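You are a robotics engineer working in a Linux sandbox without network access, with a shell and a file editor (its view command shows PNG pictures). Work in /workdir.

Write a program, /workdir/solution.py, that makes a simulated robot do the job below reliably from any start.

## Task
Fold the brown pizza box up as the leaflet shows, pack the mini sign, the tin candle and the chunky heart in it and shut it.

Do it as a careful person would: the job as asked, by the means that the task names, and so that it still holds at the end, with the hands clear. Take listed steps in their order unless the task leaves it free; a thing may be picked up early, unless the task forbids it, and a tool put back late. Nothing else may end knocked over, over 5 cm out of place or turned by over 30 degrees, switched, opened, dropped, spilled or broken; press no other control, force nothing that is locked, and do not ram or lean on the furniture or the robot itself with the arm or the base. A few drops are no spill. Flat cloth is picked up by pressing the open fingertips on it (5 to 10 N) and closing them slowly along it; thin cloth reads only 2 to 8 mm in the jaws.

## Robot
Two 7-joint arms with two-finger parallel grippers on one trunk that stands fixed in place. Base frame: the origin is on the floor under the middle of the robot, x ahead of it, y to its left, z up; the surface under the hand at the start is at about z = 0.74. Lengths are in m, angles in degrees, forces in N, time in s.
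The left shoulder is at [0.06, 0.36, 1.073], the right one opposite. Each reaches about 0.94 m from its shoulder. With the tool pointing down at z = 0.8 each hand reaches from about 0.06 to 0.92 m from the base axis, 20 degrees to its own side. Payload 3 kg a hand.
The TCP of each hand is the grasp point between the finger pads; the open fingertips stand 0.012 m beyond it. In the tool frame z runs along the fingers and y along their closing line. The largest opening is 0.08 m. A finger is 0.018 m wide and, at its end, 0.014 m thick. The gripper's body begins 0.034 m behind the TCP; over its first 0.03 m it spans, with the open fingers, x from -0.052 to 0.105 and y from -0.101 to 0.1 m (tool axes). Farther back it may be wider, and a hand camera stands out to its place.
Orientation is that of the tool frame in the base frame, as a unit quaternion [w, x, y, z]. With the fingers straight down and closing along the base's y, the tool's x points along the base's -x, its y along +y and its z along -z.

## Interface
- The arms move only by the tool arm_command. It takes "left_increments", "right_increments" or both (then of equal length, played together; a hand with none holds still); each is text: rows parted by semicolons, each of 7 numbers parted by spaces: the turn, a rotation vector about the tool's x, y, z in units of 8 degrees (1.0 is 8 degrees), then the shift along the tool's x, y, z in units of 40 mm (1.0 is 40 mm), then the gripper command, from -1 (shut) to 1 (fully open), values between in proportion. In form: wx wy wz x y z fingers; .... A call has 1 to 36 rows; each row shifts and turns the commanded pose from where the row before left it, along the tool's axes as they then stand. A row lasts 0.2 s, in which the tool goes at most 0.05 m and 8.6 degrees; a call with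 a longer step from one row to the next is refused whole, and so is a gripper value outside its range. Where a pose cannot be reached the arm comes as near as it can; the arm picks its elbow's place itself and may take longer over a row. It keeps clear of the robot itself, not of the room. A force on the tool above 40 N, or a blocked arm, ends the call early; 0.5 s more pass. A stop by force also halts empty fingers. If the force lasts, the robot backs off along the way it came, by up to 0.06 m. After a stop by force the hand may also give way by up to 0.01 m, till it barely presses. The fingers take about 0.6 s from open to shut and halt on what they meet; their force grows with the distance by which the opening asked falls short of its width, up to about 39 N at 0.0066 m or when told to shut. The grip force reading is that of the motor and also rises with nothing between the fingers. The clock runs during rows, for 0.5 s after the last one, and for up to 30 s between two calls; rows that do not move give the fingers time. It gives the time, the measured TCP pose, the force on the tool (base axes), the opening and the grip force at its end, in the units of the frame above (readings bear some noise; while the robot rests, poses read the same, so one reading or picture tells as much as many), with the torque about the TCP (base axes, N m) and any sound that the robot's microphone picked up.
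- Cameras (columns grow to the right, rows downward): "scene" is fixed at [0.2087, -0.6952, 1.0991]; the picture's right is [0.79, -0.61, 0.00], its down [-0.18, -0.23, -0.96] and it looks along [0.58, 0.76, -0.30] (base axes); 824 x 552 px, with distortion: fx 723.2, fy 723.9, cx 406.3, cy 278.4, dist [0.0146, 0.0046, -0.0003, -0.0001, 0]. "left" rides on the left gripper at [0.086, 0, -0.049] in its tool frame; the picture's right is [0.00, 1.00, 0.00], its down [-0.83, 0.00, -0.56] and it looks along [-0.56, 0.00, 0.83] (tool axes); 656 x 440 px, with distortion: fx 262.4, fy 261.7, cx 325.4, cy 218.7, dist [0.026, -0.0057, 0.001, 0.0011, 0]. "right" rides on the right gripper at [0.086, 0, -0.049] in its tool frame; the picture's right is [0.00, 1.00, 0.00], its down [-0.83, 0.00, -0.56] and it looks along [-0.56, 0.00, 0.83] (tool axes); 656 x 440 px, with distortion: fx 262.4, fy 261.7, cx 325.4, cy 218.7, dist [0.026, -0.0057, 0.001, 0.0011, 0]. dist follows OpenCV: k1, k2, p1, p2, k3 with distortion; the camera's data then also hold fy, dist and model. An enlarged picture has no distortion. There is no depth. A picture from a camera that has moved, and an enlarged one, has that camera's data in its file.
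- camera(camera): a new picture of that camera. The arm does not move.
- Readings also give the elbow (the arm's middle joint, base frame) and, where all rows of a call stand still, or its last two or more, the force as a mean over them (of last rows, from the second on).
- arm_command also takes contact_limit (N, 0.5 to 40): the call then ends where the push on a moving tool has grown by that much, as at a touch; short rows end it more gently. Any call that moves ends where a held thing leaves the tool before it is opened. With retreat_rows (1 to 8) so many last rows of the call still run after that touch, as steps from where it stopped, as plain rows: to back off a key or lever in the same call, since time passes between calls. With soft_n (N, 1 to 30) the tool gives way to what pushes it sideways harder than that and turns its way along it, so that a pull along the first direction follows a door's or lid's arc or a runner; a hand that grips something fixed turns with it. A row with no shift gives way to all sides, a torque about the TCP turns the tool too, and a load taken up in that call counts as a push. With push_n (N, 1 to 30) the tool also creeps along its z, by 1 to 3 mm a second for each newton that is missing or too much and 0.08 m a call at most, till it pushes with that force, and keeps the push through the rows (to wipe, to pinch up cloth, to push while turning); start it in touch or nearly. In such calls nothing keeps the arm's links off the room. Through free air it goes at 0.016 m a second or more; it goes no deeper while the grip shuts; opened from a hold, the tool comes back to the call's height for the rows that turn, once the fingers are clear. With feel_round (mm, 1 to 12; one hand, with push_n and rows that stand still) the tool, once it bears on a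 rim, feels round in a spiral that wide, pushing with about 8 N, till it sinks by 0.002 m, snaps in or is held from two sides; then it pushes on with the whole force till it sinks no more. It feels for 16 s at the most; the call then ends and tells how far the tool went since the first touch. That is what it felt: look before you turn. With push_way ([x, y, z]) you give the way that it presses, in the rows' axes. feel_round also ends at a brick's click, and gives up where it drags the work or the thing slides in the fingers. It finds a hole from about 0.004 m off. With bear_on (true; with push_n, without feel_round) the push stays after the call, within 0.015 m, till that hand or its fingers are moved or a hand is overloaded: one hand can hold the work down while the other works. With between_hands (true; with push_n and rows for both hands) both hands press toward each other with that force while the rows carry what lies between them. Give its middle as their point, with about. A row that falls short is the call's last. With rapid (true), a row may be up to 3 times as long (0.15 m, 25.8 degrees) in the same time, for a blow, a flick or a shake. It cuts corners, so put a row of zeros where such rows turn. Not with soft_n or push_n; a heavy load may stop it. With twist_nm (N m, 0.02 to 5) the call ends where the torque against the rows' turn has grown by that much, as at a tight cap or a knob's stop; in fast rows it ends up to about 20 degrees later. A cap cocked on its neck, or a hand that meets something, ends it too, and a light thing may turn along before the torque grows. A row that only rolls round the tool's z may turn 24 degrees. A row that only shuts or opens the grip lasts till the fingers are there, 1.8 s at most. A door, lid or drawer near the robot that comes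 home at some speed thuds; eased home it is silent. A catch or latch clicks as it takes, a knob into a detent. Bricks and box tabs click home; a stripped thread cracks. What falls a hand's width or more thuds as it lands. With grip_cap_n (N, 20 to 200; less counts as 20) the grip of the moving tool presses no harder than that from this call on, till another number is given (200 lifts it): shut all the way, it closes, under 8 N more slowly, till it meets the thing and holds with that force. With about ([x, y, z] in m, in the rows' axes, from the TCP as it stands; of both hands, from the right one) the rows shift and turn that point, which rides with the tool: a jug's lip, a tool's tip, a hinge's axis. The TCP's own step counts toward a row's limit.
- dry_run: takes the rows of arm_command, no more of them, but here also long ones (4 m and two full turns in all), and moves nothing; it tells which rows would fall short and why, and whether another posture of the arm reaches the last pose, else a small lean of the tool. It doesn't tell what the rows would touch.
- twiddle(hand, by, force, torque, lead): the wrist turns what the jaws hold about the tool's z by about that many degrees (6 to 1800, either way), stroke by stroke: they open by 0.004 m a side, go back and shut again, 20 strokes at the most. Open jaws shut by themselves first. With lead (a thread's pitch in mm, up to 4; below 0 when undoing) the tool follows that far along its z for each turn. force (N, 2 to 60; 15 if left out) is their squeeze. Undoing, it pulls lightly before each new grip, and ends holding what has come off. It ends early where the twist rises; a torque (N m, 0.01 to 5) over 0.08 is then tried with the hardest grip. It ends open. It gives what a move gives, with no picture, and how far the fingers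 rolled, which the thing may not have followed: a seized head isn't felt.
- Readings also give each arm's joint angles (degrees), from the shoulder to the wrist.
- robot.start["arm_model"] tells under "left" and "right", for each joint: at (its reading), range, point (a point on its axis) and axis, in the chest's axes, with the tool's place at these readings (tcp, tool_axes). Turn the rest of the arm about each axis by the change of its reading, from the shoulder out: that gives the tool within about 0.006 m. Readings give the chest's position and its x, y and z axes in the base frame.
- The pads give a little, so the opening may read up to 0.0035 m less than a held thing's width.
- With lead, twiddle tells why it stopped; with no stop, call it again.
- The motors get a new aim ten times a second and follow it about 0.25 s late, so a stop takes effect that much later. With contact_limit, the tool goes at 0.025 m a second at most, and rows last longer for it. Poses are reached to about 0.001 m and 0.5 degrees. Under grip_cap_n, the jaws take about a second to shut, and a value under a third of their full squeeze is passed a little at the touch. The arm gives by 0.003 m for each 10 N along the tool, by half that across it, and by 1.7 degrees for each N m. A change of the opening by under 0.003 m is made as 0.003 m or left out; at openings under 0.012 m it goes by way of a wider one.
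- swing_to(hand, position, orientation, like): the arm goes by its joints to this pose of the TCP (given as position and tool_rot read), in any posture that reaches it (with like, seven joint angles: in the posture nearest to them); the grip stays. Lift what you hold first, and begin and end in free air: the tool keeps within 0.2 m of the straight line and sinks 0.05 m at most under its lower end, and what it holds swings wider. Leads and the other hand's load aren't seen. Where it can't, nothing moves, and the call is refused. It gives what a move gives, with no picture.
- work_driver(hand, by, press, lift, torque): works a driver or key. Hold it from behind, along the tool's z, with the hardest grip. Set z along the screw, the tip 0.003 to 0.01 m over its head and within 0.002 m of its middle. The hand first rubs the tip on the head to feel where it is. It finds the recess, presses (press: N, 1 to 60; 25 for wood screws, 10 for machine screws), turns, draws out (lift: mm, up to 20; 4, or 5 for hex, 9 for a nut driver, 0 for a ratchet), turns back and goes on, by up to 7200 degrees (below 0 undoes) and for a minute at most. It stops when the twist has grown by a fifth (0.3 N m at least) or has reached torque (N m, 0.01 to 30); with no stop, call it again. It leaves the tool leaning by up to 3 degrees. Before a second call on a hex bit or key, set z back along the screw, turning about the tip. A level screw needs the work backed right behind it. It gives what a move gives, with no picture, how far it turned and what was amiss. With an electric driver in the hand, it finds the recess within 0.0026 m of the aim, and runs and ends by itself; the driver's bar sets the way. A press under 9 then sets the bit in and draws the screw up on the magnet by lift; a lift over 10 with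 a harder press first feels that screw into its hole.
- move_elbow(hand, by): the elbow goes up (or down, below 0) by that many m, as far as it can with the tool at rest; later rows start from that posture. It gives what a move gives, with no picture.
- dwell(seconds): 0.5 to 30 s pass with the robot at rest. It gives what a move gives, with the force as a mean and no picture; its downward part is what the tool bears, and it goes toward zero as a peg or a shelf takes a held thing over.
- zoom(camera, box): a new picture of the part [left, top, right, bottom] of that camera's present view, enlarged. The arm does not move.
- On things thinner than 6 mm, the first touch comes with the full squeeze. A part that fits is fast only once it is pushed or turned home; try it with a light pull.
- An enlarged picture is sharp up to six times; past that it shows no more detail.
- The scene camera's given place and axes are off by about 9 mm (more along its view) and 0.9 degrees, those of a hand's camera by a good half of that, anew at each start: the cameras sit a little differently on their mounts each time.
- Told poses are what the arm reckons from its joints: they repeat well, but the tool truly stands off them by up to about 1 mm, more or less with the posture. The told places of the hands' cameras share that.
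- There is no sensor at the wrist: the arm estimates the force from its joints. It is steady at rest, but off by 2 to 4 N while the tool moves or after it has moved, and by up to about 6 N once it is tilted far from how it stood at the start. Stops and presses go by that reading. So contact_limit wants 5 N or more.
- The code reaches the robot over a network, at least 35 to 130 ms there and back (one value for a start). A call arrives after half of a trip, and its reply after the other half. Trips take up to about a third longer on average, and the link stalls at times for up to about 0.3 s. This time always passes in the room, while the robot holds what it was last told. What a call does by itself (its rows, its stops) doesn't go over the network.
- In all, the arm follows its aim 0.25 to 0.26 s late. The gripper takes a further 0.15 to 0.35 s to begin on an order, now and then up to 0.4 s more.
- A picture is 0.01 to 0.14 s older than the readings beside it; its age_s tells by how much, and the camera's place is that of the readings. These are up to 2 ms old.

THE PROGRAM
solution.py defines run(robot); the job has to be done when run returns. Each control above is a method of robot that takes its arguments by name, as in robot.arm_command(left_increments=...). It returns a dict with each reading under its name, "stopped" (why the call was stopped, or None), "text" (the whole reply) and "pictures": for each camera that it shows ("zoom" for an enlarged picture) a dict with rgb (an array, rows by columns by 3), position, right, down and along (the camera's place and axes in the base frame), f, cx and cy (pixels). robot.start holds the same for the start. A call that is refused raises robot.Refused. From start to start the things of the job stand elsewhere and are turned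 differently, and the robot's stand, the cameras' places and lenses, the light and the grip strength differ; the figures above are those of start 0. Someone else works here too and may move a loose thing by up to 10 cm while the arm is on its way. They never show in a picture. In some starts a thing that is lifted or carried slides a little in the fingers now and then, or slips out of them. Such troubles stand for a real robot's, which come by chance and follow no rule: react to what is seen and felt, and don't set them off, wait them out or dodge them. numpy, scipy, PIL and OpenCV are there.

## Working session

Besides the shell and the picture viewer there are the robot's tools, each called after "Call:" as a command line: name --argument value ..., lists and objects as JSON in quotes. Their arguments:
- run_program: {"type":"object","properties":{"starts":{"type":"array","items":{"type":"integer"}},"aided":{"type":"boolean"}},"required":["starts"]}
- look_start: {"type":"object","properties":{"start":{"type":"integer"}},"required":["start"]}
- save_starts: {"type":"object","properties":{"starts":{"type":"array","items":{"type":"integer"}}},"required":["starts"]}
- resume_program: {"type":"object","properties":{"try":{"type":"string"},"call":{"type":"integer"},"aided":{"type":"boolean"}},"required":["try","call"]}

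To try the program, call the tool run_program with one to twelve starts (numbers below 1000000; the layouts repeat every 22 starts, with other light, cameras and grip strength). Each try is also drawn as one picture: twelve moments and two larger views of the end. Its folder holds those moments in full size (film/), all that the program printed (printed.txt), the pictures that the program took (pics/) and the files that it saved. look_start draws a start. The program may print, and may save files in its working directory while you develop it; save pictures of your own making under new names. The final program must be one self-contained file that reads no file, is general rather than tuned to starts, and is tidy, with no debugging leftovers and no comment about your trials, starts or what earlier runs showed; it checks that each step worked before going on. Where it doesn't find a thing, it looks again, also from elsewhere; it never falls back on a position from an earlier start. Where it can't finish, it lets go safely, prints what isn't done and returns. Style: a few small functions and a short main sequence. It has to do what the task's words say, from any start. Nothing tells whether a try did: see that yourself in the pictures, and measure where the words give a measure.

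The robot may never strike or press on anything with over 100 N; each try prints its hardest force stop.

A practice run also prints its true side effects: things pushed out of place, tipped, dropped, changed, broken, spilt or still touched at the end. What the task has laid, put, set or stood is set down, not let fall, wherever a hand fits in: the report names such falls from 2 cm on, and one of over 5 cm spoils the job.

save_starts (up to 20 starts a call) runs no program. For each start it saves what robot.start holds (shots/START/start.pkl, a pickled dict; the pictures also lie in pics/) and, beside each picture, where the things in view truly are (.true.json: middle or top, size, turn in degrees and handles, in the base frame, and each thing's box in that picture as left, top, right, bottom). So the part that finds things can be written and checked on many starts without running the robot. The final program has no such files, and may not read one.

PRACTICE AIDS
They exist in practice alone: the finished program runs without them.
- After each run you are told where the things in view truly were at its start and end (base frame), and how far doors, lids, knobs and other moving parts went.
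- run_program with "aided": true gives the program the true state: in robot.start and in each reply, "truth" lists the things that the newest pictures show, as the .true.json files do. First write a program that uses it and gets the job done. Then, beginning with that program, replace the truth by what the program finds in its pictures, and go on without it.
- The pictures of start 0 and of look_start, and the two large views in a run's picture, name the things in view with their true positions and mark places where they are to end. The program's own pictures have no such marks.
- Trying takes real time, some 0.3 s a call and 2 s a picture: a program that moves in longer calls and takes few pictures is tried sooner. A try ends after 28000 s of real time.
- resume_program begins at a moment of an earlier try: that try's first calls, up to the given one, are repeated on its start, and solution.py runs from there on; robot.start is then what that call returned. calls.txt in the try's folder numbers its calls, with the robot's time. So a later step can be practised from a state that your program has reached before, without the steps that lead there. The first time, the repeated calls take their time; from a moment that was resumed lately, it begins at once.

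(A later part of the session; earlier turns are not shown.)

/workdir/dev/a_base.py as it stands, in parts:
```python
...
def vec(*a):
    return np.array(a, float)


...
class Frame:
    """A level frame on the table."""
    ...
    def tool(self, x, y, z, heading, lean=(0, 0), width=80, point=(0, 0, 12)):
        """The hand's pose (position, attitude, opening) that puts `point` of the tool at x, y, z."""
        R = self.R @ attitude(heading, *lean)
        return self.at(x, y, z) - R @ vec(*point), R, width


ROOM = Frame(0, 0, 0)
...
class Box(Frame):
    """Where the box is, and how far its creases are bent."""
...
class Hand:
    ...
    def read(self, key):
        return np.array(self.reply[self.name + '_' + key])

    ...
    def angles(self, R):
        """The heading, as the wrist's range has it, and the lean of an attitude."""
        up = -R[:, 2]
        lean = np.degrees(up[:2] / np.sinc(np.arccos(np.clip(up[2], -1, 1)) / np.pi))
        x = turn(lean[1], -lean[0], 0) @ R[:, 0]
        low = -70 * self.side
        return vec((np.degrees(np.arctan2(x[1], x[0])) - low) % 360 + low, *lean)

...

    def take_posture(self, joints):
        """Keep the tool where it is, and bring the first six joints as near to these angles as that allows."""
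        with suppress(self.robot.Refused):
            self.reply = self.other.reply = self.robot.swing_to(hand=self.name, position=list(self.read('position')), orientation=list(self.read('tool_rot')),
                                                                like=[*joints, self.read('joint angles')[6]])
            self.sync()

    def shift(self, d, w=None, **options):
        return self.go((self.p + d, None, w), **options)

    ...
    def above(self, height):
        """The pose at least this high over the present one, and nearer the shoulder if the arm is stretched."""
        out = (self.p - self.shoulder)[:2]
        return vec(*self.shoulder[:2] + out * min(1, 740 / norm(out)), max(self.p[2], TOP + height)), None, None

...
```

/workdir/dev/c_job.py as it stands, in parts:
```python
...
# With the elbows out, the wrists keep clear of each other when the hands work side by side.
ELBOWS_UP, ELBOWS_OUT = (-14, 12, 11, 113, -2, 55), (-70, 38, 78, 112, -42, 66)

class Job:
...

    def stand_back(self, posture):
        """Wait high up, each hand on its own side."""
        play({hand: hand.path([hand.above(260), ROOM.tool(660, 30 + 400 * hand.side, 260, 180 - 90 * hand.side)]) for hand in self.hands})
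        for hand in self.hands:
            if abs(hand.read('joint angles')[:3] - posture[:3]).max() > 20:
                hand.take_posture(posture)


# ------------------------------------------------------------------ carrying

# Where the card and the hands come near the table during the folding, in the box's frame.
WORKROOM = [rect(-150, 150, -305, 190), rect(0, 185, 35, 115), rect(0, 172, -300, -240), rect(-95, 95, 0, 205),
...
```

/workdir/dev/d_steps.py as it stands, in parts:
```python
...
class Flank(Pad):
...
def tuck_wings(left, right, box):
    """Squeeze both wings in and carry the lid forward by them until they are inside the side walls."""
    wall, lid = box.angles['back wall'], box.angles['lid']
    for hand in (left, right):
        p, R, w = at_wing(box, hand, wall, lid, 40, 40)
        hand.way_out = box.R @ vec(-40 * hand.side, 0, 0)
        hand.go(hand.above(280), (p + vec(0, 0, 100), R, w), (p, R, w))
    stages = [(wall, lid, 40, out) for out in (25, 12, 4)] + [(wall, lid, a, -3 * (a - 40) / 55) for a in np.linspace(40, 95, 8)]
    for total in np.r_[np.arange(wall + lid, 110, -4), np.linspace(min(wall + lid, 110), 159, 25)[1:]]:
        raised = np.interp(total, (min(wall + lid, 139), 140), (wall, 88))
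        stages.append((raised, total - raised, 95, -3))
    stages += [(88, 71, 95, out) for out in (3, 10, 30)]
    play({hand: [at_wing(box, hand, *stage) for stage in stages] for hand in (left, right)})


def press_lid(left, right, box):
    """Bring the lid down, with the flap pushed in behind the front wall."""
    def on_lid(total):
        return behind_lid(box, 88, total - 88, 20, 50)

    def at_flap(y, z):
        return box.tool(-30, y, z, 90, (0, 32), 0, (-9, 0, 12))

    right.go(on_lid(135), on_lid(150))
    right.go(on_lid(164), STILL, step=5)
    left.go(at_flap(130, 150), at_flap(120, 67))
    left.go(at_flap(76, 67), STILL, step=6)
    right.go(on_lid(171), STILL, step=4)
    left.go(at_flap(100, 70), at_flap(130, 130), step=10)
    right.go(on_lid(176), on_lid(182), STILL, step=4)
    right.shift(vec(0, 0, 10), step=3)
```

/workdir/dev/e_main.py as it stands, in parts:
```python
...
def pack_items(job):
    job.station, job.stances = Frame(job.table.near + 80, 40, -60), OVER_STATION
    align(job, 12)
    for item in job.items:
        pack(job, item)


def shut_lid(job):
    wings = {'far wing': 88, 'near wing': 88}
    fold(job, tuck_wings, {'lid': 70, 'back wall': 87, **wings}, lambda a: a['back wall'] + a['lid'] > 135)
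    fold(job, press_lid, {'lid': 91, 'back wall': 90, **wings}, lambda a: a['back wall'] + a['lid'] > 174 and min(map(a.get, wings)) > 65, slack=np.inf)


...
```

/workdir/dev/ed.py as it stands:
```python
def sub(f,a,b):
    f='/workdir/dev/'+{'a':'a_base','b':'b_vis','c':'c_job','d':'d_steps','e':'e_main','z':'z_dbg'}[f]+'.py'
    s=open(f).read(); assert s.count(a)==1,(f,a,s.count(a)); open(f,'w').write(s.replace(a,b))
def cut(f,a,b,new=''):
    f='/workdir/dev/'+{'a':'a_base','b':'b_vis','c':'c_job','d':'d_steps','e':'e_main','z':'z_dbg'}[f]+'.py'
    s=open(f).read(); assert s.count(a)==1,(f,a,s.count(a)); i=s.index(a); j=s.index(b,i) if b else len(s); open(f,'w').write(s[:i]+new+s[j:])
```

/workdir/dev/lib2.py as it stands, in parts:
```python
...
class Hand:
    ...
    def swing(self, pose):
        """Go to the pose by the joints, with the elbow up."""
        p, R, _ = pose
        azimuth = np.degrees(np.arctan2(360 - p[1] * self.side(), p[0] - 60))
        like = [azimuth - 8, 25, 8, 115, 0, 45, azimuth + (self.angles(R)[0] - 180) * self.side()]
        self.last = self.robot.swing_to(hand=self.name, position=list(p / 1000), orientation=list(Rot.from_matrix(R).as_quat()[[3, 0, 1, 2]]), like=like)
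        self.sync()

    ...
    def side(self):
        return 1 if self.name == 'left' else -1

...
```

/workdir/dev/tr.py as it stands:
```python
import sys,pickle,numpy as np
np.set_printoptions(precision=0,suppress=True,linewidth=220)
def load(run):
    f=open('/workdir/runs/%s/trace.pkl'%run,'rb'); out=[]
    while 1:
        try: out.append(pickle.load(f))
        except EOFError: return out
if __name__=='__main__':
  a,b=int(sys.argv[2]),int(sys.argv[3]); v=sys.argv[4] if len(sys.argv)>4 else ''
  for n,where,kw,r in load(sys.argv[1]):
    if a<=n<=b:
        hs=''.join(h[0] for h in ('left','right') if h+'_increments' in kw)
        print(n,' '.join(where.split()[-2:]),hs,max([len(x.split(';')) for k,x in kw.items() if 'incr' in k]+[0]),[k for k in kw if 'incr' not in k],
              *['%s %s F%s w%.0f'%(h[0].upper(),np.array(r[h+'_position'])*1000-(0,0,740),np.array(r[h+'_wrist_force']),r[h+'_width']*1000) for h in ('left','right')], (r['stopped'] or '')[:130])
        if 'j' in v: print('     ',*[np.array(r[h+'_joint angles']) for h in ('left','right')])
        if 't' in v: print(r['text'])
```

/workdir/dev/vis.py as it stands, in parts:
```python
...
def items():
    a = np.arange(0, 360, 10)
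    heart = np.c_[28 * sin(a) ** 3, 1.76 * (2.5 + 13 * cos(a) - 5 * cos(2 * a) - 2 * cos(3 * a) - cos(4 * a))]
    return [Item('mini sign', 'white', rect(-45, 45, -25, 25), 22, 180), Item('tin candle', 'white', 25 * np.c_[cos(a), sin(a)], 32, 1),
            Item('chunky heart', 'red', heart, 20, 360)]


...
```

```bash
cd /workdir; for r in 125_start9 125_start13 124_start6 125_start5; do n=$(grep tuck_wings runs/$r/log.txt | head -1 | cut -d/ -f1); echo == $r; python3 dev/tr.py $r $((n+3)) $((n+28)) j | cut -c1-150 | awk 'NR%2{a=$1" "$3" "; s=$0; sub(/.*\] L/,"L",s); gsub(/F\[[^]]*\]/,"",s); printf "%s%s ", a, s; next}{print}' | grep -v leave | sed 's/  */ /g'; done
```

```text
== 125_start9
382 take_posture:231 L [660. 428. 272.] w80 R [ 659. -370. 272.] F[-1. - [-63. 25. 63. 110. -26. 61. -80.] [-59. 25. 64. 111. -25. 60. -74.]
383 _g:1424 L [273. 66. 148.] w0 R [ 659. -370. 272.] w80 [ -8. -32. 84. 163. 135. 19. -122.] [-59. 25. 64. 111. -25. 60. -74.]
384 _g:1424 L [273. 66. 148.] w0 R [ 439. -208. 148.] w0 [ -8. -32. 84. 163. 134. 19. -122.] [ -80. 42. 83. 150. -12. 38. -120.]
385 tuck_wings:1198 L [512. 138. 74.] w0 R [617. -34. 74.] w0 [ -87. -42. 117. 141. 122. 46. -140.] [ -25. 61. 54. 104. -15. 40. -110.]
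386 tuck_wings:1198 L [498. 163. 74.] w0 R [630. -57. 74.] w0 [ -86. -40. 115. 144. 123. 47. -144.] [ -27. 61. 54. 102. -15. 42. -112.]
387 _g:1424 L [477. 196. 74.] w0 R [631. -57. 74.] w0 [ -86. -39. 112. 150. 123. 49. -148.] [ -27. 61. 54. 102. -15. 42. -112.]
388 _g:1424 L [477. 196. 130.] w0 R [631. -57. 74.] w0 [ -73. -29. 98. 152. 112. 42. -142.] [ -27. 61. 54. 102. -15. 42. -112.]
389 _g:1424 L [477. 196. 130.] w0 R [651. -92. 75.] w0 [ -73. -29. 98. 152. 112. 42. -142.] [ -30. 62. 54. 100. -15. 46. -115.]
390 _g:1424 L [477. 196. 130.] w0 R [651. -91. 130.] w0 [ -73. -29. 98. 152. 112. 42. -142.] [ -32. 57. 58. 101. -13. 50. -114.]
391 views:609 L [519. 108. 252.] w80 R [ 599. -125. 252.] w80 [-68. -45. 88. 126. 50. 67. -65.] [-31. 21. 58. 115. -22. 56. -83.]
394 stand_back:675 L [659. 430. 270.] w80 R [ 660. -370. 272.] w80 [-123. -35. 106. 109. 38. 66. -121.] [-46. 18. 48. 111. -15. 58. -81.]
395 take_posture:231 L [659. 430. 270.] w80 R [ 660. -370. 272.] F[-1. - [-61. 24. 60. 110. -23. 59. -81.] [-46. 18. 48. 111. -15. 58. -81.]
396 take_posture:231 L [659. 429. 270.] w80 R [ 660. -370. 273.] F[-1. - [-61. 24. 60. 110. -23. 60. -81.] [-66. 34. 74. 110. -36. 65. -67.]
397 _g:1424 L [659. 429. 270.] w80 R [553. 22. 121.] w0 [-61. 24. 60. 110. -23. 60. -81.] [ -2. 34. 37. 120. -60. 21. 51.]
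398 _g:1424 L [659. 429. 270.] w80 R [564. 28. 94.] w0 [-61. 24. 60. 110. -23. 60. -81.] [ 1. 38. 34. 116. -63. 21. 53.]
399 _g:1424 L [640. 134. 72.] w0 R [563. 28. 94.] w0 [ -28. 66. 57. 88. -28. 73. -117.] [ 1. 38. 34. 116. -64. 21. 53.]
400 _g:1424 L [602. 112. 73.] w0 R [563. 28. 94.] w0 [ -30. 64. 59. 97. -29. 68. -113.] [ 1. 38. 34. 116. -63. 21. 53.]
401 _g:1424 L [602. 113. 72.] w0 R [566. 30. 82.] w0 [ -30. 64. 59. 96. -29. 68. -113.] [ 3. 40. 32. 115. -65. 20. 54.]
402 _g:1424 L [649. 139. 136.] w0 R [566. 30. 80.] w0 [ -29. 62. 60. 86. -26. 79. -117.] [ 3. 40. 32. 115. -65. 20. 54.]
403 _g:1424 L [648. 139. 136.] w0 R [568. 31. 61.] w0 [ -29. 62. 60. 86. -26. 79. -117.] [ 5. 42. 30. 113. -67. 19. 56.]
404 _g:1424 L [649. 139. 135.] w0 R [568. 32. 65.] w0 [ -29. 62. 60. 86. -26. 79. -117.] [ 4. 42. 30. 113. -67. 19. 56.]
405 _g:1424 L [649. 139. 135.] w0 R [568. 32. 65.] w0 [ -29. 62. 60. 86. -26. 79. -117.] [ 4. 42. 30. 113. -66. 19. 56.]
406 _g:1424 L [649. 139. 135.] w0 R [567. 31. 130.] w0 [ -29. 62. 60. 86. -26. 79. -117.] [ -2. 35. 39. 117. -58. 24. 49.]
407 views:609 L [523. 111. 252.] w80 R [ 602. -123. 251.] w80 [-40. 5. 68. 129. -6. 50. -27.] [-43. 37. 75. 112. -40. 63. -71.]
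== 125_start13
400 take_posture:231 L [663. 429. 271.] w80 R [ 660. -371. 272.] F[-1. - [-63. 26. 63. 109. -26. 60. -79.] [-59. 25. 64. 110. -26. 61. -74.]
401 _g:1424 L [325. 71. 150.] w0 R [ 660. -370. 272.] w80 [ -22. -27. 84. 160. 130. 21. -131.] [-58. 25. 64. 110. -26. 61. -74.]
402 _g:1424 L [325. 71. 150.] w0 R [ 488. -204. 154.] w0 [ -22. -27. 84. 160. 130. 21. -130.] [ -72. 45. 78. 141. -14. 42. -118.]
403 tuck_wings:1198 L [560. 141. 74.] w0 R [663. -33. 76.] w0 [ -95. -46. 120. 133. 119. 48. -138.] [ -22. 66. 55. 92. -18. 47. -110.]
404 tuck_wings:1198 L [547. 164. 73.] w0 R [676. -56. 76.] w0 [ -94. -45. 118. 137. 119. 49. -141.] [ -24. 66. 55. 90. -17. 49. -112.]
405 _g:1424 L [527. 198. 73.] w0 R [677. -55. 76.] w0 [ -94. -42. 116. 142. 119. 51. -146.] [ -24. 66. 54. 90. -17. 49. -112.]
406 _g:1424 L [527. 198. 130.] w0 R [677. -55. 76.] w0 [ -86. -34. 105. 144. 109. 46. -140.] [ -24. 66. 54. 90. -17. 49. -112.]
407 _g:1424 L [527. 198. 130.] w0 R [697. -90. 76.] w0 [ -86. -34. 105. 144. 109. 46. -140.] [ -25. 67. 54. 87. -17. 53. -115.]
408 _g:1424 L [527. 198. 130.] w0 R [697. -90. 131.] w0 [ -86. -34. 105. 144. 109. 46. -140.] [ -27. 62. 57. 88. -15. 56. -114.]
409 views:609 L [568. 108. 253.] w80 R [ 646. -124. 251.] w80 [-80. -47. 94. 116. 51. 70. -66.] [-24. 29. 52. 104. -26. 60. -82.]
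412 stand_back:675 L [660. 430. 272.] w80 R [ 659. -370. 271.] w80 [-122. -38. 104. 108. 40. 67. -123.] [-45. 17. 47. 112. -14. 57. -81.]
413 take_posture:231 L [660. 430. 272.] w80 R [ 659. -370. 272.] F[-1. - [-55. 20. 53. 110. -19. 59. -84.] [-45. 17. 47. 112. -14. 57. -81.]
414 take_posture:231 L [660. 430. 272.] w80 R [ 659. -371. 272.] F[-2. - [-55. 21. 53. 110. -19. 59. -84.] [-66. 34. 74. 110. -36. 64. -67.]
415 _g:1424 L [660. 430. 272.] w80 R [594. 22. 121.] w0 [-55. 20. 53. 110. -19. 59. -84.] [ -2. 38. 37. 113. -56. 24. 46.]
416 _g:1424 L [660. 430. 272.] w80 R [605. 27. 95.] w0 [-55. 20. 53. 110. -19. 59. -84.] [ -0. 42. 35. 110. -60. 24. 47.]
417 _g:1424 L [687. 129. 72.] w0 R [605. 27. 94.] w0 [ -18. 69. 52. 71. -25. 80. -123.] [ -0. 42. 35. 109. -60. 24. 47.]
418 _g:1424 L [648. 109. 72.] w0 R [605. 27. 94.] w0 [ -22. 66. 54. 83. -26. 74. -119.] [ -0. 42. 35. 110. -60. 24. 47.]
419 _g:1424 L [648. 109. 71.] w0 R [608. 29. 83.] w0 [ -22. 66. 54. 83. -26. 74. -119.] [ 1. 44. 34. 108. -61. 23. 48.]
420 _g:1424 L [695. 134. 134.] w0 R [608. 29. 80.] w0 [ -19. 65. 54. 69. -23. 86. -122.] [ 1. 44. 33. 108. -61. 23. 48.]
421 _g:1424 L [694. 134. 135.] w0 R [610. 30. 61.] w0 [ -19. 65. 54. 69. -23. 85. -122.] [ 3. 47. 31. 106. -63. 22. 50.]
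422 _g:1424 L [695. 134. 134.] w0 R [610. 30. 66.] w0 [ -19. 65. 54. 69. -23. 85. -122.] [ 3. 46. 32. 107. -62. 22. 49.]
423 _g:1424 L [695. 134. 134.] w0 R [610. 30. 66.] w0 [ -19. 65. 54. 69. -23. 85. -122.] [ 3. 46. 32. 107. -62. 22. 49.]
424 _g:1424 L [695. 134. 134.] w0 R [610. 29. 130.] w0 [ -19. 65. 54. 69. -23. 85. -122.] [ -3. 40. 39. 110. -56. 27. 44.]
425 views:609 L [568. 109. 251.] w80 R [ 642. -124. 252.] w80 [-23. 13. 52. 120. -13. 53. -25.] [-37. 41. 71. 104. -42. 67. -71.]
== 124_start6
393 take_posture:231 L [660. 429. 271.] w80 R [ 659. -371. 272.] F[-0. [-63. 26. 62. 110. -26. 61. -79.] [-59. 25. 64. 111. -25. 60. -74.]
394 _g:1415 L [271. 73. 148.] w0 R [ 660. -370. 272.] w80 [ -6. -32. 81. 165. 135. 20. -124.] [-59. 25. 64. 111. -25. 60. -74.]
395 _g:1415 L [271. 73. 148.] w0 R [ 433. -205. 149.] w0 [ -6. -32. 81. 165. 134. 20. -124.] [ -81. 42. 84. 151. -12. 37. -118.]
396 tuck_wings:1190 L [510. 143. 74.] w0 R [612. -32. 74.] w0 [ -88. -42. 117. 141. 122. 46. -142.] [ -25. 60. 54. 105. -15. 39. -110.]
397 tuck_wings:1190 L [496. 166. 74.] w0 R [625. -55. 73.] w0 [ -87. -40. 116. 145. 122. 47. -145.] [ -27. 60. 54. 104. -15. 41. -112.]
398 _g:1415 L [476. 200. 74.] w0 R [625. -55. 73.] w0 [ -87. -38. 113. 150. 122. 49. -150.] [ -27. 60. 54. 104. -15. 41. -112.]
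399 _g:1415 L [477. 201. 129.] w0 R [625. -55. 73.] w0 [ -75. -28. 98. 152. 111. 42. -144.] [ -27. 60. 54. 104. -15. 41. -112.]
400 _g:1415 L [477. 200. 129.] w0 R [645. -90. 73.] w0 [ -75. -28. 98. 152. 111. 42. -144.] [ -30. 61. 54. 101. -15. 45. -115.]
401 _g:1415 L [477. 200. 129.] w0 R [645. -90. 130.] w0 [ -75. -28. 98. 152. 111. 42. -144.] [ -33. 56. 58. 103. -12. 48. -113.]
402 views:604 L [516. 111. 253.] w80 R [ 594. -121. 252.] w80 [-67. -45. 87. 126. 50. 67. -66.] [-31. 20. 59. 116. -21. 55. -82.]
405 stand_back:670 L [659. 431. 271.] w80 R [ 661. -369. 272.] w80 [-123. -35. 106. 109. 38. 65. -121.] [-46. 18. 48. 111. -16. 58. -80.]
406 take_posture:231 L [659. 431. 270.] w80 R [ 661. -369. 272.] F[-1. [-61. 23. 60. 110. -23. 59. -81.] [-46. 18. 48. 111. -16. 58. -80.]
407 take_posture:231 L [659. 431. 270.] w80 R [ 661. -369. 272.] F[-0. [-61. 23. 60. 110. -23. 59. -81.] [-65. 34. 74. 109. -36. 65. -67.]
408 _g:1415 L [659. 431. 270.] w80 R [545. 24. 120.] w0 [-61. 23. 60. 110. -23. 59. -81.] [ -1. 33. 37. 121. -60. 22. 53.]
409 _g:1415 L [659. 431. 270.] w80 R [556. 30. 94.] w0 [-61. 23. 60. 110. -23. 59. -81.] [ 2. 37. 33. 117. -63. 21. 55.]
410 _g:1415 L [635. 133. 73.] w0 R [556. 30. 93.] w0 [ -28. 66. 57. 88. -29. 73. -118.] [ 2. 37. 33. 117. -63. 21. 55.]
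411 _g:1415 L [597. 112. 73.] w0 R [556. 30. 94.] w0 [ -30. 64. 59. 97. -29. 68. -114.] [ 2. 37. 33. 117. -63. 21. 55.]
412 _g:1415 L [597. 112. 71.] w0 R [559. 32. 83.] w0 [ -30. 64. 59. 97. -30. 68. -114.] [ 2. 39. 33. 116. -66. 21. 57.]
413 _g:1415 L [644. 139. 136.] w0 R [559. 32. 79.] w0 [ -29. 62. 61. 87. -26. 79. -118.] [ 3. 40. 33. 115. -66. 21. 57.]
414 _g:1415 L [644. 139. 136.] w0 R [560. 33. 61.] w0 [ -29. 62. 61. 87. -26. 79. -118.] [ 4. 42. 30. 114. -68. 20. 59.]
415 _g:1415 L [644. 139. 135.] w0 R [560. 33. 65.] w0 [ -29. 62. 61. 87. -26. 79. -118.] [ 4. 42. 31. 114. -68. 20. 58.]
416 _g:1415 L [644. 139. 135.] w0 R [560. 33. 65.] w0 [ -29. 62. 61. 87. -26. 79. -118.] [ 4. 42. 31. 114. -68. 20. 58.]
417 _g:1415 L [644. 139. 135.] w0 R [560. 32. 130.] w0 [ -29. 62. 61. 87. -26. 79. -118.] [ -2. 34. 38. 118. -58. 24. 50.]
418 views:604 L [519. 112. 252.] w80 R [ 592. -121. 252.] w80 [-41. 4. 70. 130. -5. 50. -29.] [-44. 36. 77. 115. -40. 62. -69.]
== 125_start5
333 take_posture:231 L [661. 429. 272.] w80 R [ 659. -370. 272.] F[ 2. - [-63. 26. 63. 109. -26. 61. -80.] [-59. 25. 64. 111. -26. 60. -74.]
334 _g:1424 L [374. 64. 146.] w0 R [ 660. -370. 272.] w80 [-120. -9. 153. 166. -27. -32. -11.] [-59. 25. 64. 111. -26. 60. -74.]
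335 _g:1424 L [374. 65. 146.] w0 R [ 539. -207. 147.] w0 [-120. -9. 153. 166. -27. -32. -11.] [ -64. 49. 72. 130. -17. 46. -117.]
336 tuck_wings:1198 L [613. 139. 76.] w0 R [716. -32. 76.] w0 [-158. -41. 163. 116. -80. -33. 25.] [ -16. 72. 54. 75. -19. 56. -112.]
337 tuck_wings:1198 L [610. 144. 76.] w0 R [730. -55. 75.] w0 [-160. -40. 164. 117. -80. -33. 24.] [ -17. 73. 54. 72. -19. 59. -114.]
338 _g:1424 L [589. 177. 78.] w0 R [730. -55. 75.] w0 [-162. -36. 164. 124. -78. -33. 17.] [ -17. 73. 54. 72. -19. 59. -114.]
339 _g:1424 L [588. 180. 128.] w0 R [730. -55. 75.] w0 [-163. -30. 164. 123. -91. -33. 30.] [ -17. 73. 54. 72. -19. 59. -114.]
340 _g:1424 L [588. 179. 128.] w0 R [751. -90. 75.] w0 [-163. -30. 164. 123. -91. -33. 30.] [ -18. 75. 54. 66. -18. 63. -118.]
341 _g:1424 L [588. 180. 128.] w0 R [751. -89. 130.] w0 [-163. -30. 164. 123. -91. -33. 30.] [ -19. 70. 55. 69. -17. 66. -116.]
342 views:609 L [588. 180. 187.] w0 R [750. -91. 204.] w0 [-163. -24. 164. 119. -107. -33. 48.] [ -21. 64. 58. 69. -15. 71. -113.]
345 stand_back:675 L [587. 179. 210.] w80 R [750. -90. 232.] w79 [-162. -21. 163. 118. -113. -33. 55.] [ -21. 62. 59. 68. -14. 73. -112.]
346 _g:1424 L [586. 179. 210.] w80 R [750. -90. 232.] w79 [-162. -21. 163. 118. -113. -33. 55.] [ -21. 62. 59. 68. -14. 73. -112.]
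347 _g:1424 L [586. 179. 210.] w80 R [750. -90. 232.] w79 [-162. -21. 163. 118. -113. -33. 55.] [ -21. 62. 59. 68. -14. 73. -112.]
348 views:609 L [585. 178. 229.] w80 R [749. -90. 239.] w79 [-162. -19. 164. 117. -118. -33. 61.] [ -21. 62. 59. 67. -14. 74. -112.]
351 stand_back:675 L [583. 179. 248.] w80 R [748. -90. 260.] w79 [-159. -16. 161. 117. -122. -33. 65.] [ -21. 60. 60. 67. -13. 75. -111.]
352 _g:1424 L [583. 179. 248.] w80 R [749. -90. 261.] w79 [-159. -16. 161. 116. -122. -33. 65.] [ -21. 60. 60. 66. -13. 76. -111.]
353 _g:1424 L [583. 179. 248.] w80 R [749. -90. 261.] w79 [-159. -16. 161. 116. -122. -33. 65.] [ -21. 60. 60. 66. -13. 76. -111.]
354 views:609 L [583. 176. 248.] w80 R [743. -95. 260.] w79 [-160. -17. 164. 115. -126. -33. 71.] [ -21. 56. 58. 71. -16. 73. -107.]
357 stand_back:675 L [582. 176. 253.] w80 R [743. -94. 260.] w79 [-159. -16. 163. 115. -127. -33. 72.] [ -21. 56. 58. 71. -16. 73. -107.]
358 _g:1424 L [582. 176. 254.] w80 R [743. -94. 260.] w79 [-159. -16. 163. 115. -127. -33. 72.] [ -21. 56. 58. 71. -16. 73. -107.]
```

```bash
cd /workdir; cat > dev/cl.py <<'E'
"""closing study: paths from the solution's own functions, followed with the offline arm model"""
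import sys; sys.path.insert(0,'/workdir/dev')
import numpy as np, kin, pickle
for f in 'a_base b_vis c_job d_steps e_main'.split(): exec(open('/workdir/dev/%s.py'%f).read())
np.set_printoptions(precision=0,suppress=True,linewidth=220)
class FH(Hand):
    def __init__(s,name,like):
        s.name,s.side=name,1 if name=='left' else -1; s.shoulder=vec(60,360*s.side,1073); s.way_out=np.zeros(3)
        s.p,s.R,s.w=ROOM.tool(660,30+400*s.side,260,180-90*s.side); c=[]
        for q7 in (-150,-90,-30):
            q,e=kin.ik(name,s.p/1000,s.R,np.r_[like,q7],80); c.append((e>1e-3,np.abs(q[:6]-like).sum(),q))
        s.q=min(c,key=lambda c:c[:2])[2]; s.q0=s.q.copy(); s.rec=[]
    def sync(s): pass
def play(paths,**o):
    n=max(map(len,paths.values()))
    for i in range(n):
        for h,path in paths.items():
            h.p,h.R,h.w=path[min(i,len(path)-1)]; h.q,e=kin.ik(h.name,h.p/1000,h.R,h.q,8); h.rec.append((e*1000,*h.q))
        if i%3==0: G.append(kin.gap(L.q,R_.q,L.w/1000,R_.w/1000))
def study(move,edge,y,yaw,likes,ang):
    global L,R_,G
    G=[]; L,R_=FH('left',np.array(likes[0],float)),FH('right',np.array(likes[1],float)); L.other,R_.other=R_,L
    move(L,R_,Box(edge+80,y,yaw,ang)); out=''
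    for h in (L,R_):
        r=np.array(h.rec); q=r[:,1:]; m=np.minimum(q-kin.LO,kin.HI-q)
        out+='%s e%.0f lim %3.0f/j%d j6 %3.0f..%3.0f j4 %3.0f..%3.0f j5 %4.0f..%4.0f | '%(h.name[0],r[:,0].max(),m.min(),m.min(0).argmin()+1,q[:,5].min(),q[:,5].max(),q[:,3].min(),q[:,3].max(),q[:,4].min(),q[:,4].max())
    return out+'gap %s'%(min(G),)
FAR=(-70,70,90,112,-70,80)
if __name__=='__main__':
  for like in (ELBOWS_UP,ELBOWS_OUT,(-65,55,85,112,-55,75),FAR,(30,20,-35,113,15,55)):
    print(like, FH('left',np.array(like,float)).q)
    for y in (40,-40):
        for edge in (455,555): print(' tuck',y,edge,study(tuck_wings,edge,y,-60,(like,like),{'back wall':38,'lid':19}))
E
time python3 dev/cl.py
```

```text
(-14, 12, 11, 113, -2, 55) [-16.  13.  10. 111.  -3.  56. -95.]
 tuck 40 455 l e0 lim   0/j4 j6   3.. 57 j4 110..174 j5   -3.. 142 | r e0 lim  25/j4 j6  43.. 65 j4 103..149 j5   -3..  53 | gap (102, 'wrist5', 'wrist5')
 tuck 40 555 l e0 lim  13/j4 j6 -14.. 57 j4 110..161 j5   -3.. 146 | r e0 lim  41/j2 j6  49.. 65 j4  74..132 j5   -3..  41 | gap (103, 'wrist5', 'wrist5')
 tuck -40 455 l e1 lim   9/j4 j6  -4.. 57 j4 110..165 j5   -3.. 137 | r e0 lim  23/j4 j6  46.. 70 j4 107..151 j5   -3..  48 | gap (112, 'wrist5', 'wrist5')
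 tuck -40 555 l e1 lim   7/j5 j6 -16.. 57 j4 100..155 j5   -3.. 157 | r e0 lim  40/j4 j6  54.. 70 j4  80..134 j5   -3..  38 | gap (132, 'wrist5', 'wrist5')
(-70, 38, 78, 112, -42, 66) [-70.  35.  74. 109. -37.  66. -72.]
 tuck 40 455 l e259 lim   0/j3 j6 -33.. 66 j4 108..174 j5  -66..  -3 | r e0 lim  23/j4 j6  36.. 66 j4 103..151 j5  -36.. -26 | gap (145, 'body', 'body')
 tuck 40 555 l e28 lim   0/j3 j6 -33.. 66 j4 108..168 j5  -90.. -30 | r e0 lim  20/j2 j6  45.. 66 j4  73..132 j5  -36.. -27 | gap (145, 'body', 'body')
 tuck -40 455 l e431 lim   0/j1 j6 -33.. 66 j4 108..174 j5  -67..  12 | r e0 lim  21/j4 j6  45.. 66 j4 107..153 j5  -36.. -26 | gap (145, 'body', 'body')
 tuck -40 555 l e8 lim   0/j3 j6 -33.. 66 j4 108..158 j5  -94.. -29 | r e0 lim  21/j2 j6  51.. 67 j4  79..134 j5  -36.. -26 | gap (145, 'body', 'body')
(-65, 55, 85, 112, -55, 75) [-74.  48.  83. 107. -51.  74. -65.]
 tuck 40 455 l e4 lim   0/j4 j6  -4.. 75 j4 107..174 j5 -155.. -49 | r e0 lim   8/j2 j6  56.. 80 j4 100..148 j5  -63.. -48 | gap (145, 'body', 'body')
 tuck 40 555 l e28 lim   0/j3 j6 -33.. 75 j4 107..166 j5  -91.. -34 | r e0 lim   6/j2 j6  61.. 80 j4  72..129 j5  -58.. -48 | gap (145, 'body', 'body')
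 tuck -40 455 l e360 lim   0/j1 j6  -8.. 75 j4 107..165 j5 -164.. -48 | r e0 lim   7/j2 j6  61.. 80 j4 105..150 j5  -61.. -46 | gap (176, 'block', 'body')
 tuck -40 555 l e6 lim   0/j6 j6 -33.. 75 j4 107..155 j5  -88.. -49 | r e0 lim   6/j2 j6  67.. 81 j4  78..131 j5  -58.. -46 | gap (145, 'body', 'body')
(-70, 70, 90, 112, -70, 80) [-74.  69.  95. 105. -68.  89. -58.]
 tuck 40 455 l e0 lim   1/j4 j6  27.. 90 j4 105..173 j5 -126.. -67 | r e0 lim   0/j2 j6  63.. 89 j4  99..147 j5  -72.. -56 | gap (145, 'body', 'body')
 tuck 40 555 l e0 lim  14/j4 j6  32.. 90 j4 105..160 j5 -120.. -67 | r e2 lim   0/j2 j6  70.. 89 j4  71..128 j5  -67.. -56 | gap (145, 'body', 'body')
 tuck -40 455 l e0 lim  12/j4 j6  27.. 90 j4 105..162 j5 -124.. -67 | r e0 lim   0/j2 j6  67.. 89 j4 104..149 j5  -68.. -53 | gap (145, 'body', 'body')
 tuck -40 555 l e0 lim  19/j2 j6  30.. 90 j4 105..151 j5 -120.. -67 | r e1 lim   0/j2 j6  73.. 89 j4  77..130 j5  -67.. -54 | gap (145, 'body', 'body')
(30, 20, -35, 113, 15, 55) [  27.   16.  -36.  111.   11.   57. -104.]
 tuck 40 455 l e96 lim   0/j4 j6 -33.. 58 j4 110..174 j5  -67..  28 | r e0 lim  25/j4 j6  47.. 60 j4 100..149 j5    9..  62 | gap (145, 'body', 'body')
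 tuck 40 555 l e0 lim   5/j1 j6 -28.. 58 j4 110..169 j5    6..  32 | r e0 lim  42/j2 j6  56.. 68 j4  72..130 j5    9..  54 | gap (145, 'body', 'body')
 tuck -40 455 l e0 lim   2/j6 j6 -31.. 58 j4 110..170 j5  -39..  19 | r e0 lim  22/j4 j6  51.. 65 j4 105..152 j5    9..  61 | gap (145, 'body', 'body')
 tuck -40 555 l e74 lim   0/j1 j6 -33.. 58 j4 109..160 j5    9..  94 | r e0 lim  41/j4 j6  58.. 72 j4  78..133 j5    9..  53 | gap (103, 'wrist5', 'wrist5')
real	0m5.531s
user	0m5.317s
sys	0m0.140s
```

```bash
cd /workdir; cat > /tmp/cl2.py <<'E'
exec(open('/workdir/dev/cl.py').read().split("if __name__")[0])
MID=(-42,20,45,113,-15,58)
for yaw,y in ((-75,40),(-75,-10),(-90,40),(-90,-20),(-68,0)):
  for like in (ELBOWS_UP,FAR):
    print('==',yaw,y,like)
    for edge in (455,555): print(' tuck',edge,study(tuck_wings,edge,y,yaw,(like,ELBOWS_UP),{'back wall':38,'lid':19}))
  for like in (ELBOWS_UP,ELBOWS_OUT):
    print(' press',study(press_lid,555,y,yaw,(like,like),{'back wall':87,'lid':70}))
print(' press',study(press_lid,555,40,-60,(like,like),{'back wall':87,'lid':70}))
E
python3 /tmp/cl2.py
```

```text
== -75 40 (-14, 12, 11, 113, -2, 55)
 tuck 455 l e62 lim   0/j4 j6  17.. 57 j4 110..174 j5   -3.. 118 | r e0 lim  14/j4 j6  32.. 57 j4 111..160 j5   -3..  74 | gap (102, 'wrist5', 'wrist5')
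 tuck 555 l e0 lim  11/j4 j6  16.. 57 j4 110..163 j5   -3.. 102 | r e0 lim  31/j4 j6  37.. 57 j4  93..143 j5   -3..  60 | gap (103, 'wrist5', 'wrist5')
== -75 40 (-70, 70, 90, 112, -70, 80)
 tuck 455 l e52 lim   0/j4 j6  40.. 90 j4 105..174 j5 -117.. -65 | r e0 lim  14/j4 j6  32.. 57 j4 111..160 j5   -3..  74 | gap (145, 'body', 'body')
 tuck 555 l e0 lim   4/j2 j6  43.. 90 j4 105..162 j5 -107.. -66 | r e0 lim  31/j4 j6  37.. 57 j4  93..143 j5   -3..  60 | gap (145, 'body', 'body')
 press l e41 lim  17/j4 j6  60..108 j4  23..107 j5   -7..   0 | r e0 lim  48/j6 j6  15.. 52 j4 101..121 j5  -20..  -3 | gap (22, 'block', 'block')
 press l e39 lim  14/j4 j6  69..110 j4  20..105 j5  -41..   0 | r e0 lim  47/j2 j6  29.. 60 j4  97..119 j5  -63.. -36 | gap (22, 'block', 'block')
== -75 -10 (-14, 12, 11, 113, -2, 55)
 tuck 455 l e0 lim   1/j4 j6  10.. 57 j4 110..173 j5   -3.. 126 | r e0 lim  12/j4 j6  35.. 60 j4 111..162 j5   -3..  70 | gap (102, 'wrist5', 'wrist5')
 tuck 555 l e0 lim  15/j4 j6  11.. 57 j4 110..159 j5   -3.. 106 | r e0 lim  29/j4 j6  41.. 58 j4  96..145 j5   -3..  58 | gap (106, 'wrist5', 'wrist5')
== -75 -10 (-70, 70, 90, 112, -70, 80)
 tuck 455 l e0 lim   2/j4 j6  35.. 90 j4 105..172 j5 -119.. -66 | r e0 lim  12/j4 j6  35.. 60 j4 111..162 j5   -3..  70 | gap (145, 'body', 'body')
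 tuck 555 l e0 lim   6/j2 j6  40.. 90 j4 105..158 j5 -110.. -66 | r e0 lim  29/j4 j6  41.. 58 j4  96..145 j5   -3..  58 | gap (145, 'body', 'body')
 press l e53 lim  18/j2 j6  60..106 j4  24..107 j5   -7..  -0 | r e0 lim  44/j6 j6  11.. 52 j4 108..123 j5  -19..  -3 | gap (20, 'block', 'block')
 press l e55 lim  16/j2 j6  69..109 j4  22..105 j5  -41..  -0 | r e0 lim  51/j2 j6  25.. 60 j4 103..121 j5  -65.. -36 | gap (20, 'block', 'block')
== -90 40 (-14, 12, 11, 113, -2, 55)
 tuck 455 l e3 lim   0/j4 j6  28.. 57 j4 110..174 j5   -3..  89 | r e0 lim   6/j4 j6  22.. 57 j4 111..168 j5   -3..  98 | gap (102, 'wrist5', 'wrist5')
 tuck 555 l e0 lim  17/j4 j6  31.. 57 j4 110..157 j5   -3..  77 | r e0 lim  21/j4 j6  24.. 57 j4 105..153 j5   -3..  82 | gap (104, 'wrist5', 'wrist5')
== -90 40 (-70, 70, 90, 112, -70, 80)
 tuck 455 l e0 lim   0/j2 j6  50.. 90 j4 105..173 j5  -97.. -63 | r e0 lim   6/j4 j6  22.. 57 j4 111..168 j5   -3..  98 | gap (145, 'body', 'body')
 tuck 555 l e0 lim   0/j2 j6  52.. 90 j4 105..156 j5  -89.. -63 | r e0 lim  21/j4 j6  24.. 57 j4 105..153 j5   -3..  82 | gap (145, 'body', 'body')
 press l e76 lim  22/j2 j6  59..105 j4  30..107 j5  -12..  -0 | r e0 lim  53/j4 j6  20.. 53 j4 101..121 j5  -27..  -3 | gap (-2, 'fore2', 'wrist6b')
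 press l e75 lim  21/j2 j6  69..109 j4  29..105 j5  -45..  -0 | r e0 lim  42/j7 j6  34.. 61 j4  97..119 j5  -65.. -36 | gap (-1, 'fore2', 'wrist6b')
== -90 -20 (-14, 12, 11, 113, -2, 55)
 tuck 455 l e0 lim   4/j4 j6  24.. 57 j4 110..170 j5   -3..  96 | r e0 lim   1/j4 j6  27.. 57 j4 111..173 j5   -3..  92 | gap (102, 'wrist5', 'wrist5')
 tuck 555 l e0 lim  20/j4 j6  25.. 57 j4 106..154 j5   -3..  81 | r e0 lim  18/j4 j6  29.. 57 j4 109..156 j5   -3..  79 | gap (103, 'wrist5', 'wrist5')
== -90 -20 (-70, 70, 90, 112, -70, 80)
 tuck 455 l e0 lim   2/j2 j6  46.. 90 j4 105..169 j5 -102.. -63 | r e0 lim   1/j4 j6  27.. 57 j4 111..173 j5   -3..  92 | gap (145, 'body', 'body')
 tuck 555 l e0 lim   0/j2 j6  48.. 90 j4 104..153 j5  -93.. -64 | r e0 lim  18/j4 j6  29.. 57 j4 109..156 j5   -3..  79 | gap (145, 'body', 'body')
 press l e95 lim  18/j4 j6  59..107 j4  24..108 j5  -12..  -0 | r e0 lim  48/j6 j6  15.. 52 j4 109..124 j5  -27..  -3 | gap (1, 'block', 'body')
 press l e96 lim  16/j4 j6  69..110 j4  22..105 j5  -45..  -0 | r e0 lim  42/j7 j6  30.. 61 j4 104..121 j5  -67.. -36 | gap (1, 'block', 'body')
== -68 0 (-14, 12, 11, 113, -2, 55)
 tuck 455 l e0 lim   2/j4 j6   3.. 57 j4 110..172 j5   -3.. 149 | r e0 lim  17/j4 j6  39.. 64 j4 111..157 j5   -3..  61 | gap (102, 'wrist5', 'wrist5')
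 tuck 555 l e0 lim  15/j4 j6   4.. 57 j4 110..159 j5   -3.. 123 | r e0 lim  34/j4 j6  45.. 62 j4  88..140 j5   -3..  50 | gap (104, 'wrist5', 'wrist5')
== -68 0 (-70, 70, 90, 112, -70, 80)
 tuck 455 l e0 lim   3/j4 j6  30.. 90 j4 105..171 j5 -123.. -66 | r e0 lim  17/j4 j6  39.. 64 j4 111..157 j5   -3..  61 | gap (145, 'body', 'body')
 tuck 555 l e0 lim  11/j2 j6  35.. 90 j4 105..158 j5 -116.. -67 | r e0 lim  34/j4 j6  45.. 62 j4  88..140 j5   -3..  50 | gap (145, 'body', 'body')
 press l e30 lim  19/j2 j6  59..102 j4  27..107 j5   -4..   0 | r e0 lim  44/j6 j6  11.. 52 j4 107..123 j5  -15..  -2 | gap (22, 'block', 'block')
 press l e30 lim  18/j2 j6  69..104 j4  27..105 j5  -39..  -0 | r e0 lim  49/j2 j6  24.. 60 j4 102..120 j5  -63.. -36 | gap (22, 'block', 'block')
 press l e0 lim  15/j2 j6  69..104 j4  34..105 j5  -38.. -36 | r e0 lim  46/j2 j6  26.. 61 j4  96..118 j5  -60.. -36 | gap (22, 'block', 'block')
```

```bash
cd /workdir; python3 - <<'E'
exec(open('/workdir/dev/ed.py').read())
cut('a','    def take_posture(','    def shift(','''    def swing(self, p, R, joints):
        """Go to a pose by the joints, in the posture that is nearest to these angles."""
        with suppress(self.robot.Refused):
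            quaternion = np.roll(Rotation.from_matrix(R).as_quat(), 1)
            self.reply = self.other.reply = self.robot.swing_to(hand=self.name, position=list(p / 1000), orientation=list(quaternion), like=list(joints))
            self.sync()

''')
sub('c','''ELBOWS_UP, ELBOWS_OUT = (-14, 12, 11, 113, -2, 55), (-70, 38, 78, 112, -42, 66)''','''ELBOWS_UP, ELBOWS_OUT = (-14, 12, 11, 113, -2, 55, -92), (-70, 38, 78, 112, -42, 66, -84)
# With the elbow level, a hand close to its shoulder can lean toward it.
ELBOW_LEVEL = (-74, 72, 95, 105, -70, 90, -58)''')
cut('c','    def stand_back(','\n\n# ------------------------------------------------------------------ carrying','''    def stand_back(self, posture):
        """Wait high up, each hand on its own side."""
        goals = {hand: ROOM.tool(660, 30 + 400 * hand.side, 260, 180 - 90 * hand.side) for hand in self.hands}
        with suppress(Stopped):
            play({hand: hand.path([hand.above(260), goal]) for hand, goal in goals.items()})
        for hand, (p, R, _) in goals.items():
            if norm(hand.p - p) > 10 or abs(hand.read('joint angles') - posture)[:3].max() > 20:
                hand.swing(p, R, posture)
''')
sub('d','''    wall, lid = box.angles['back wall'], box.angles['lid']
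    for hand in (left, right):''','''    wall, lid = box.angles['back wall'], box.angles['lid']
    left.swing(left.p, left.R, ELBOW_LEVEL)
    for hand in (left, right):''')
sub('d','left.go(at_flap(130, 150), at_flap(120, 67))','left.go(at_flap(115, 140), at_flap(113, 67))')
sub('d','left.go(at_flap(100, 70), at_flap(130, 130), step=10)','left.go(at_flap(100, 70), at_flap(115, 130), step=10)')
sub('e','Frame(job.table.near + 80, 40, -60)','Frame(job.table.near + 80, np.interp(job.table.near, (455, 555), (-30, 30)), -60)')
E
sh dev/build res 125_start5 330 <<'E'
def go(job):
    shut_lid(job)
E
```

```text
(no output)
```

Call:
resume_program --try "125_start5" --call 330 --aided true

```text
start 5: the program ran to its end; ended at 830 s after 31 calls; force stops 0; side effects: none; picture: runs/126_start5/film.png
truly, at the start (base frame, m): brown pizza box middle [0.674, -0.013, 0.741], turned -171.0 degrees; mini sign middle [0.636, -0.451, 0.751], turned -148.0 degrees; brown pizza box inside top [0.674, -0.015, 0.743], turned -171.0 degrees; tin candle middle [0.804, -0.434, 0.756], turned -43.0 degrees; chunky heart middle [0.719, 0.238, 0.75], turned 158.0 degrees; brown pizza box right lid wing middle [0.609, -0.255, 0.741], turned to 0.0 degrees (shut 90.0, open 0.0); brown pizza box right front ear middle [0.546, 0.086, 0.741], turned to -0.0 degrees (shut 90.0, open 0.0); brown pizza box right side middle [0.564, -0.03, 0.741], turned to -0.0 degrees (shut 90.0, open 0.0); brown pizza box lid flap middle [0.725, -0.342, 0.741], turned to 0.0 degrees (shut 90.0, open 0.0); brown pizza box lid middle [0.708, -0.237, 0.741], turned to 0.0 degrees (shut 90.0, open 0.0); brown pizza box right back ear middle [0.582, -0.144, 0.741], turned to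 0.0 degrees (shut 90.0, open 0.0); brown pizza box front wall middle [0.656, 0.101, 0.741], turned to -0.0 degrees (shut 90.0, open 0.0); brown pizza box wall top middle [0.652, 0.128, 0.741], turned to -0.0 degrees (shut 90.0, open 0.0); brown pizza box inner wall middle [0.648, 0.155, 0.741], turned to 0.0 degrees (shut 90.0, open 0.0); brown pizza box back wall middle [0.691, -0.128, 0.741], turned to -0.0 degrees (shut 90.0, open 0.0); brown pizza box left lid wing middle [0.808, -0.225, 0.741], turned to 0.0 degrees (shut 90.0, open 0.0)
truly, at the end (base frame, m): brown pizza box middle [0.643, 0.04, 0.741], turned 121.0 degrees; brown pizza box inside top [0.641, 0.039, 0.743], turned 121.0 degrees; brown pizza box lid middle [0.639, 0.038, 0.786], turned to 91.7 degrees (shut 90.0, open 0.0); brown pizza box wall top middle [0.719, 0.086, 0.79], turned to 83.0 degrees (shut 90.0, open 0.0); brown pizza box right lid wing middle [0.599, 0.11, 0.767], turned to 87.8 degrees (shut 90.0, open 0.0); brown pizza box right side middle [0.598, 0.114, 0.766], turned to 89.7 degrees (shut 90.0, open 0.0); brown pizza box left lid wing middle [0.684, -0.032, 0.767], turned to 87.8 degrees (shut 90.0, open 0.0); brown pizza box left side middle [0.687, -0.034, 0.766], turned to 89.8 degrees (shut 90.0, open 0.0); brown pizza box inner wall middle [0.716, 0.084, 0.767], turned to 96.0 degrees (shut 90.0, open 0.0); brown pizza box lid flap middle [0.711, 0.081, 0.763], turned to 94.5 degrees (shut 90.0, open 0.0); brown pizza box front wall middle [0.722, 0.087, 0.766], turned to 89.4 degrees (shut 90.0, open 0.0); brown pizza box back wall middle [0.565, -0.007, 0.766], turned to 90.5 degrees (shut 90.0, open 0.0); box leaflet middle [0.984, -0.027, 0.873], turned -89.0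 degrees
truly, parts that move: brown pizza box right lid wing turns from 90 (shut) to 0 (open) degrees: 0 at the start, 0 to 97.6 on the way, 87.8 at the end; brown pizza box right front ear turns from 90 (shut) to 0 (open) degrees: -0 at the start, -74.9 to 99.1 on the way, 89.6 at the end; brown pizza box right side turns from 90 (shut) to 0 (open) degrees: -0 at the start, -0.1 to 159.9 on the way, 89.7 at the end; brown pizza box lid flap turns from 90 (shut) to 0 (open) degrees: 0 at the start, 0 to 172 on the way, 94.5 at the end; brown pizza box lid turns from 90 (shut) to 0 (open) degrees: 0 at the start, -1.1 to 91.7 on the way, 91.7 at the end; brown pizza box right back ear turns from 90 (shut) to 0 (open) degrees: 0 at the start, -74.9 to 90 on the way, 90 at the end; brown pizza box front wall turns from 90 (shut) to 0 (open) degrees: -0 at the start, -0 to 91.7 on the way, 89.4 at the end; brown pizza box wall top turns from 90 (shut) to 0 (open) degrees: -0 at the start, -0 to 88.4 on the way, 83 at the end
330/0s tuck_wings
345/795s  look [643.   42.4 -58.8] err [-0.1  1.   0.6] lid=74(71) bw=82() fw=87(90) nw=88(88)
345/795s press_lid
361/829s  look [642.4  40.4 -58.4] err [-0.3  0.4  0.6] lid=93(92) bw=87() fw=88(88) nw=81(88)
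```

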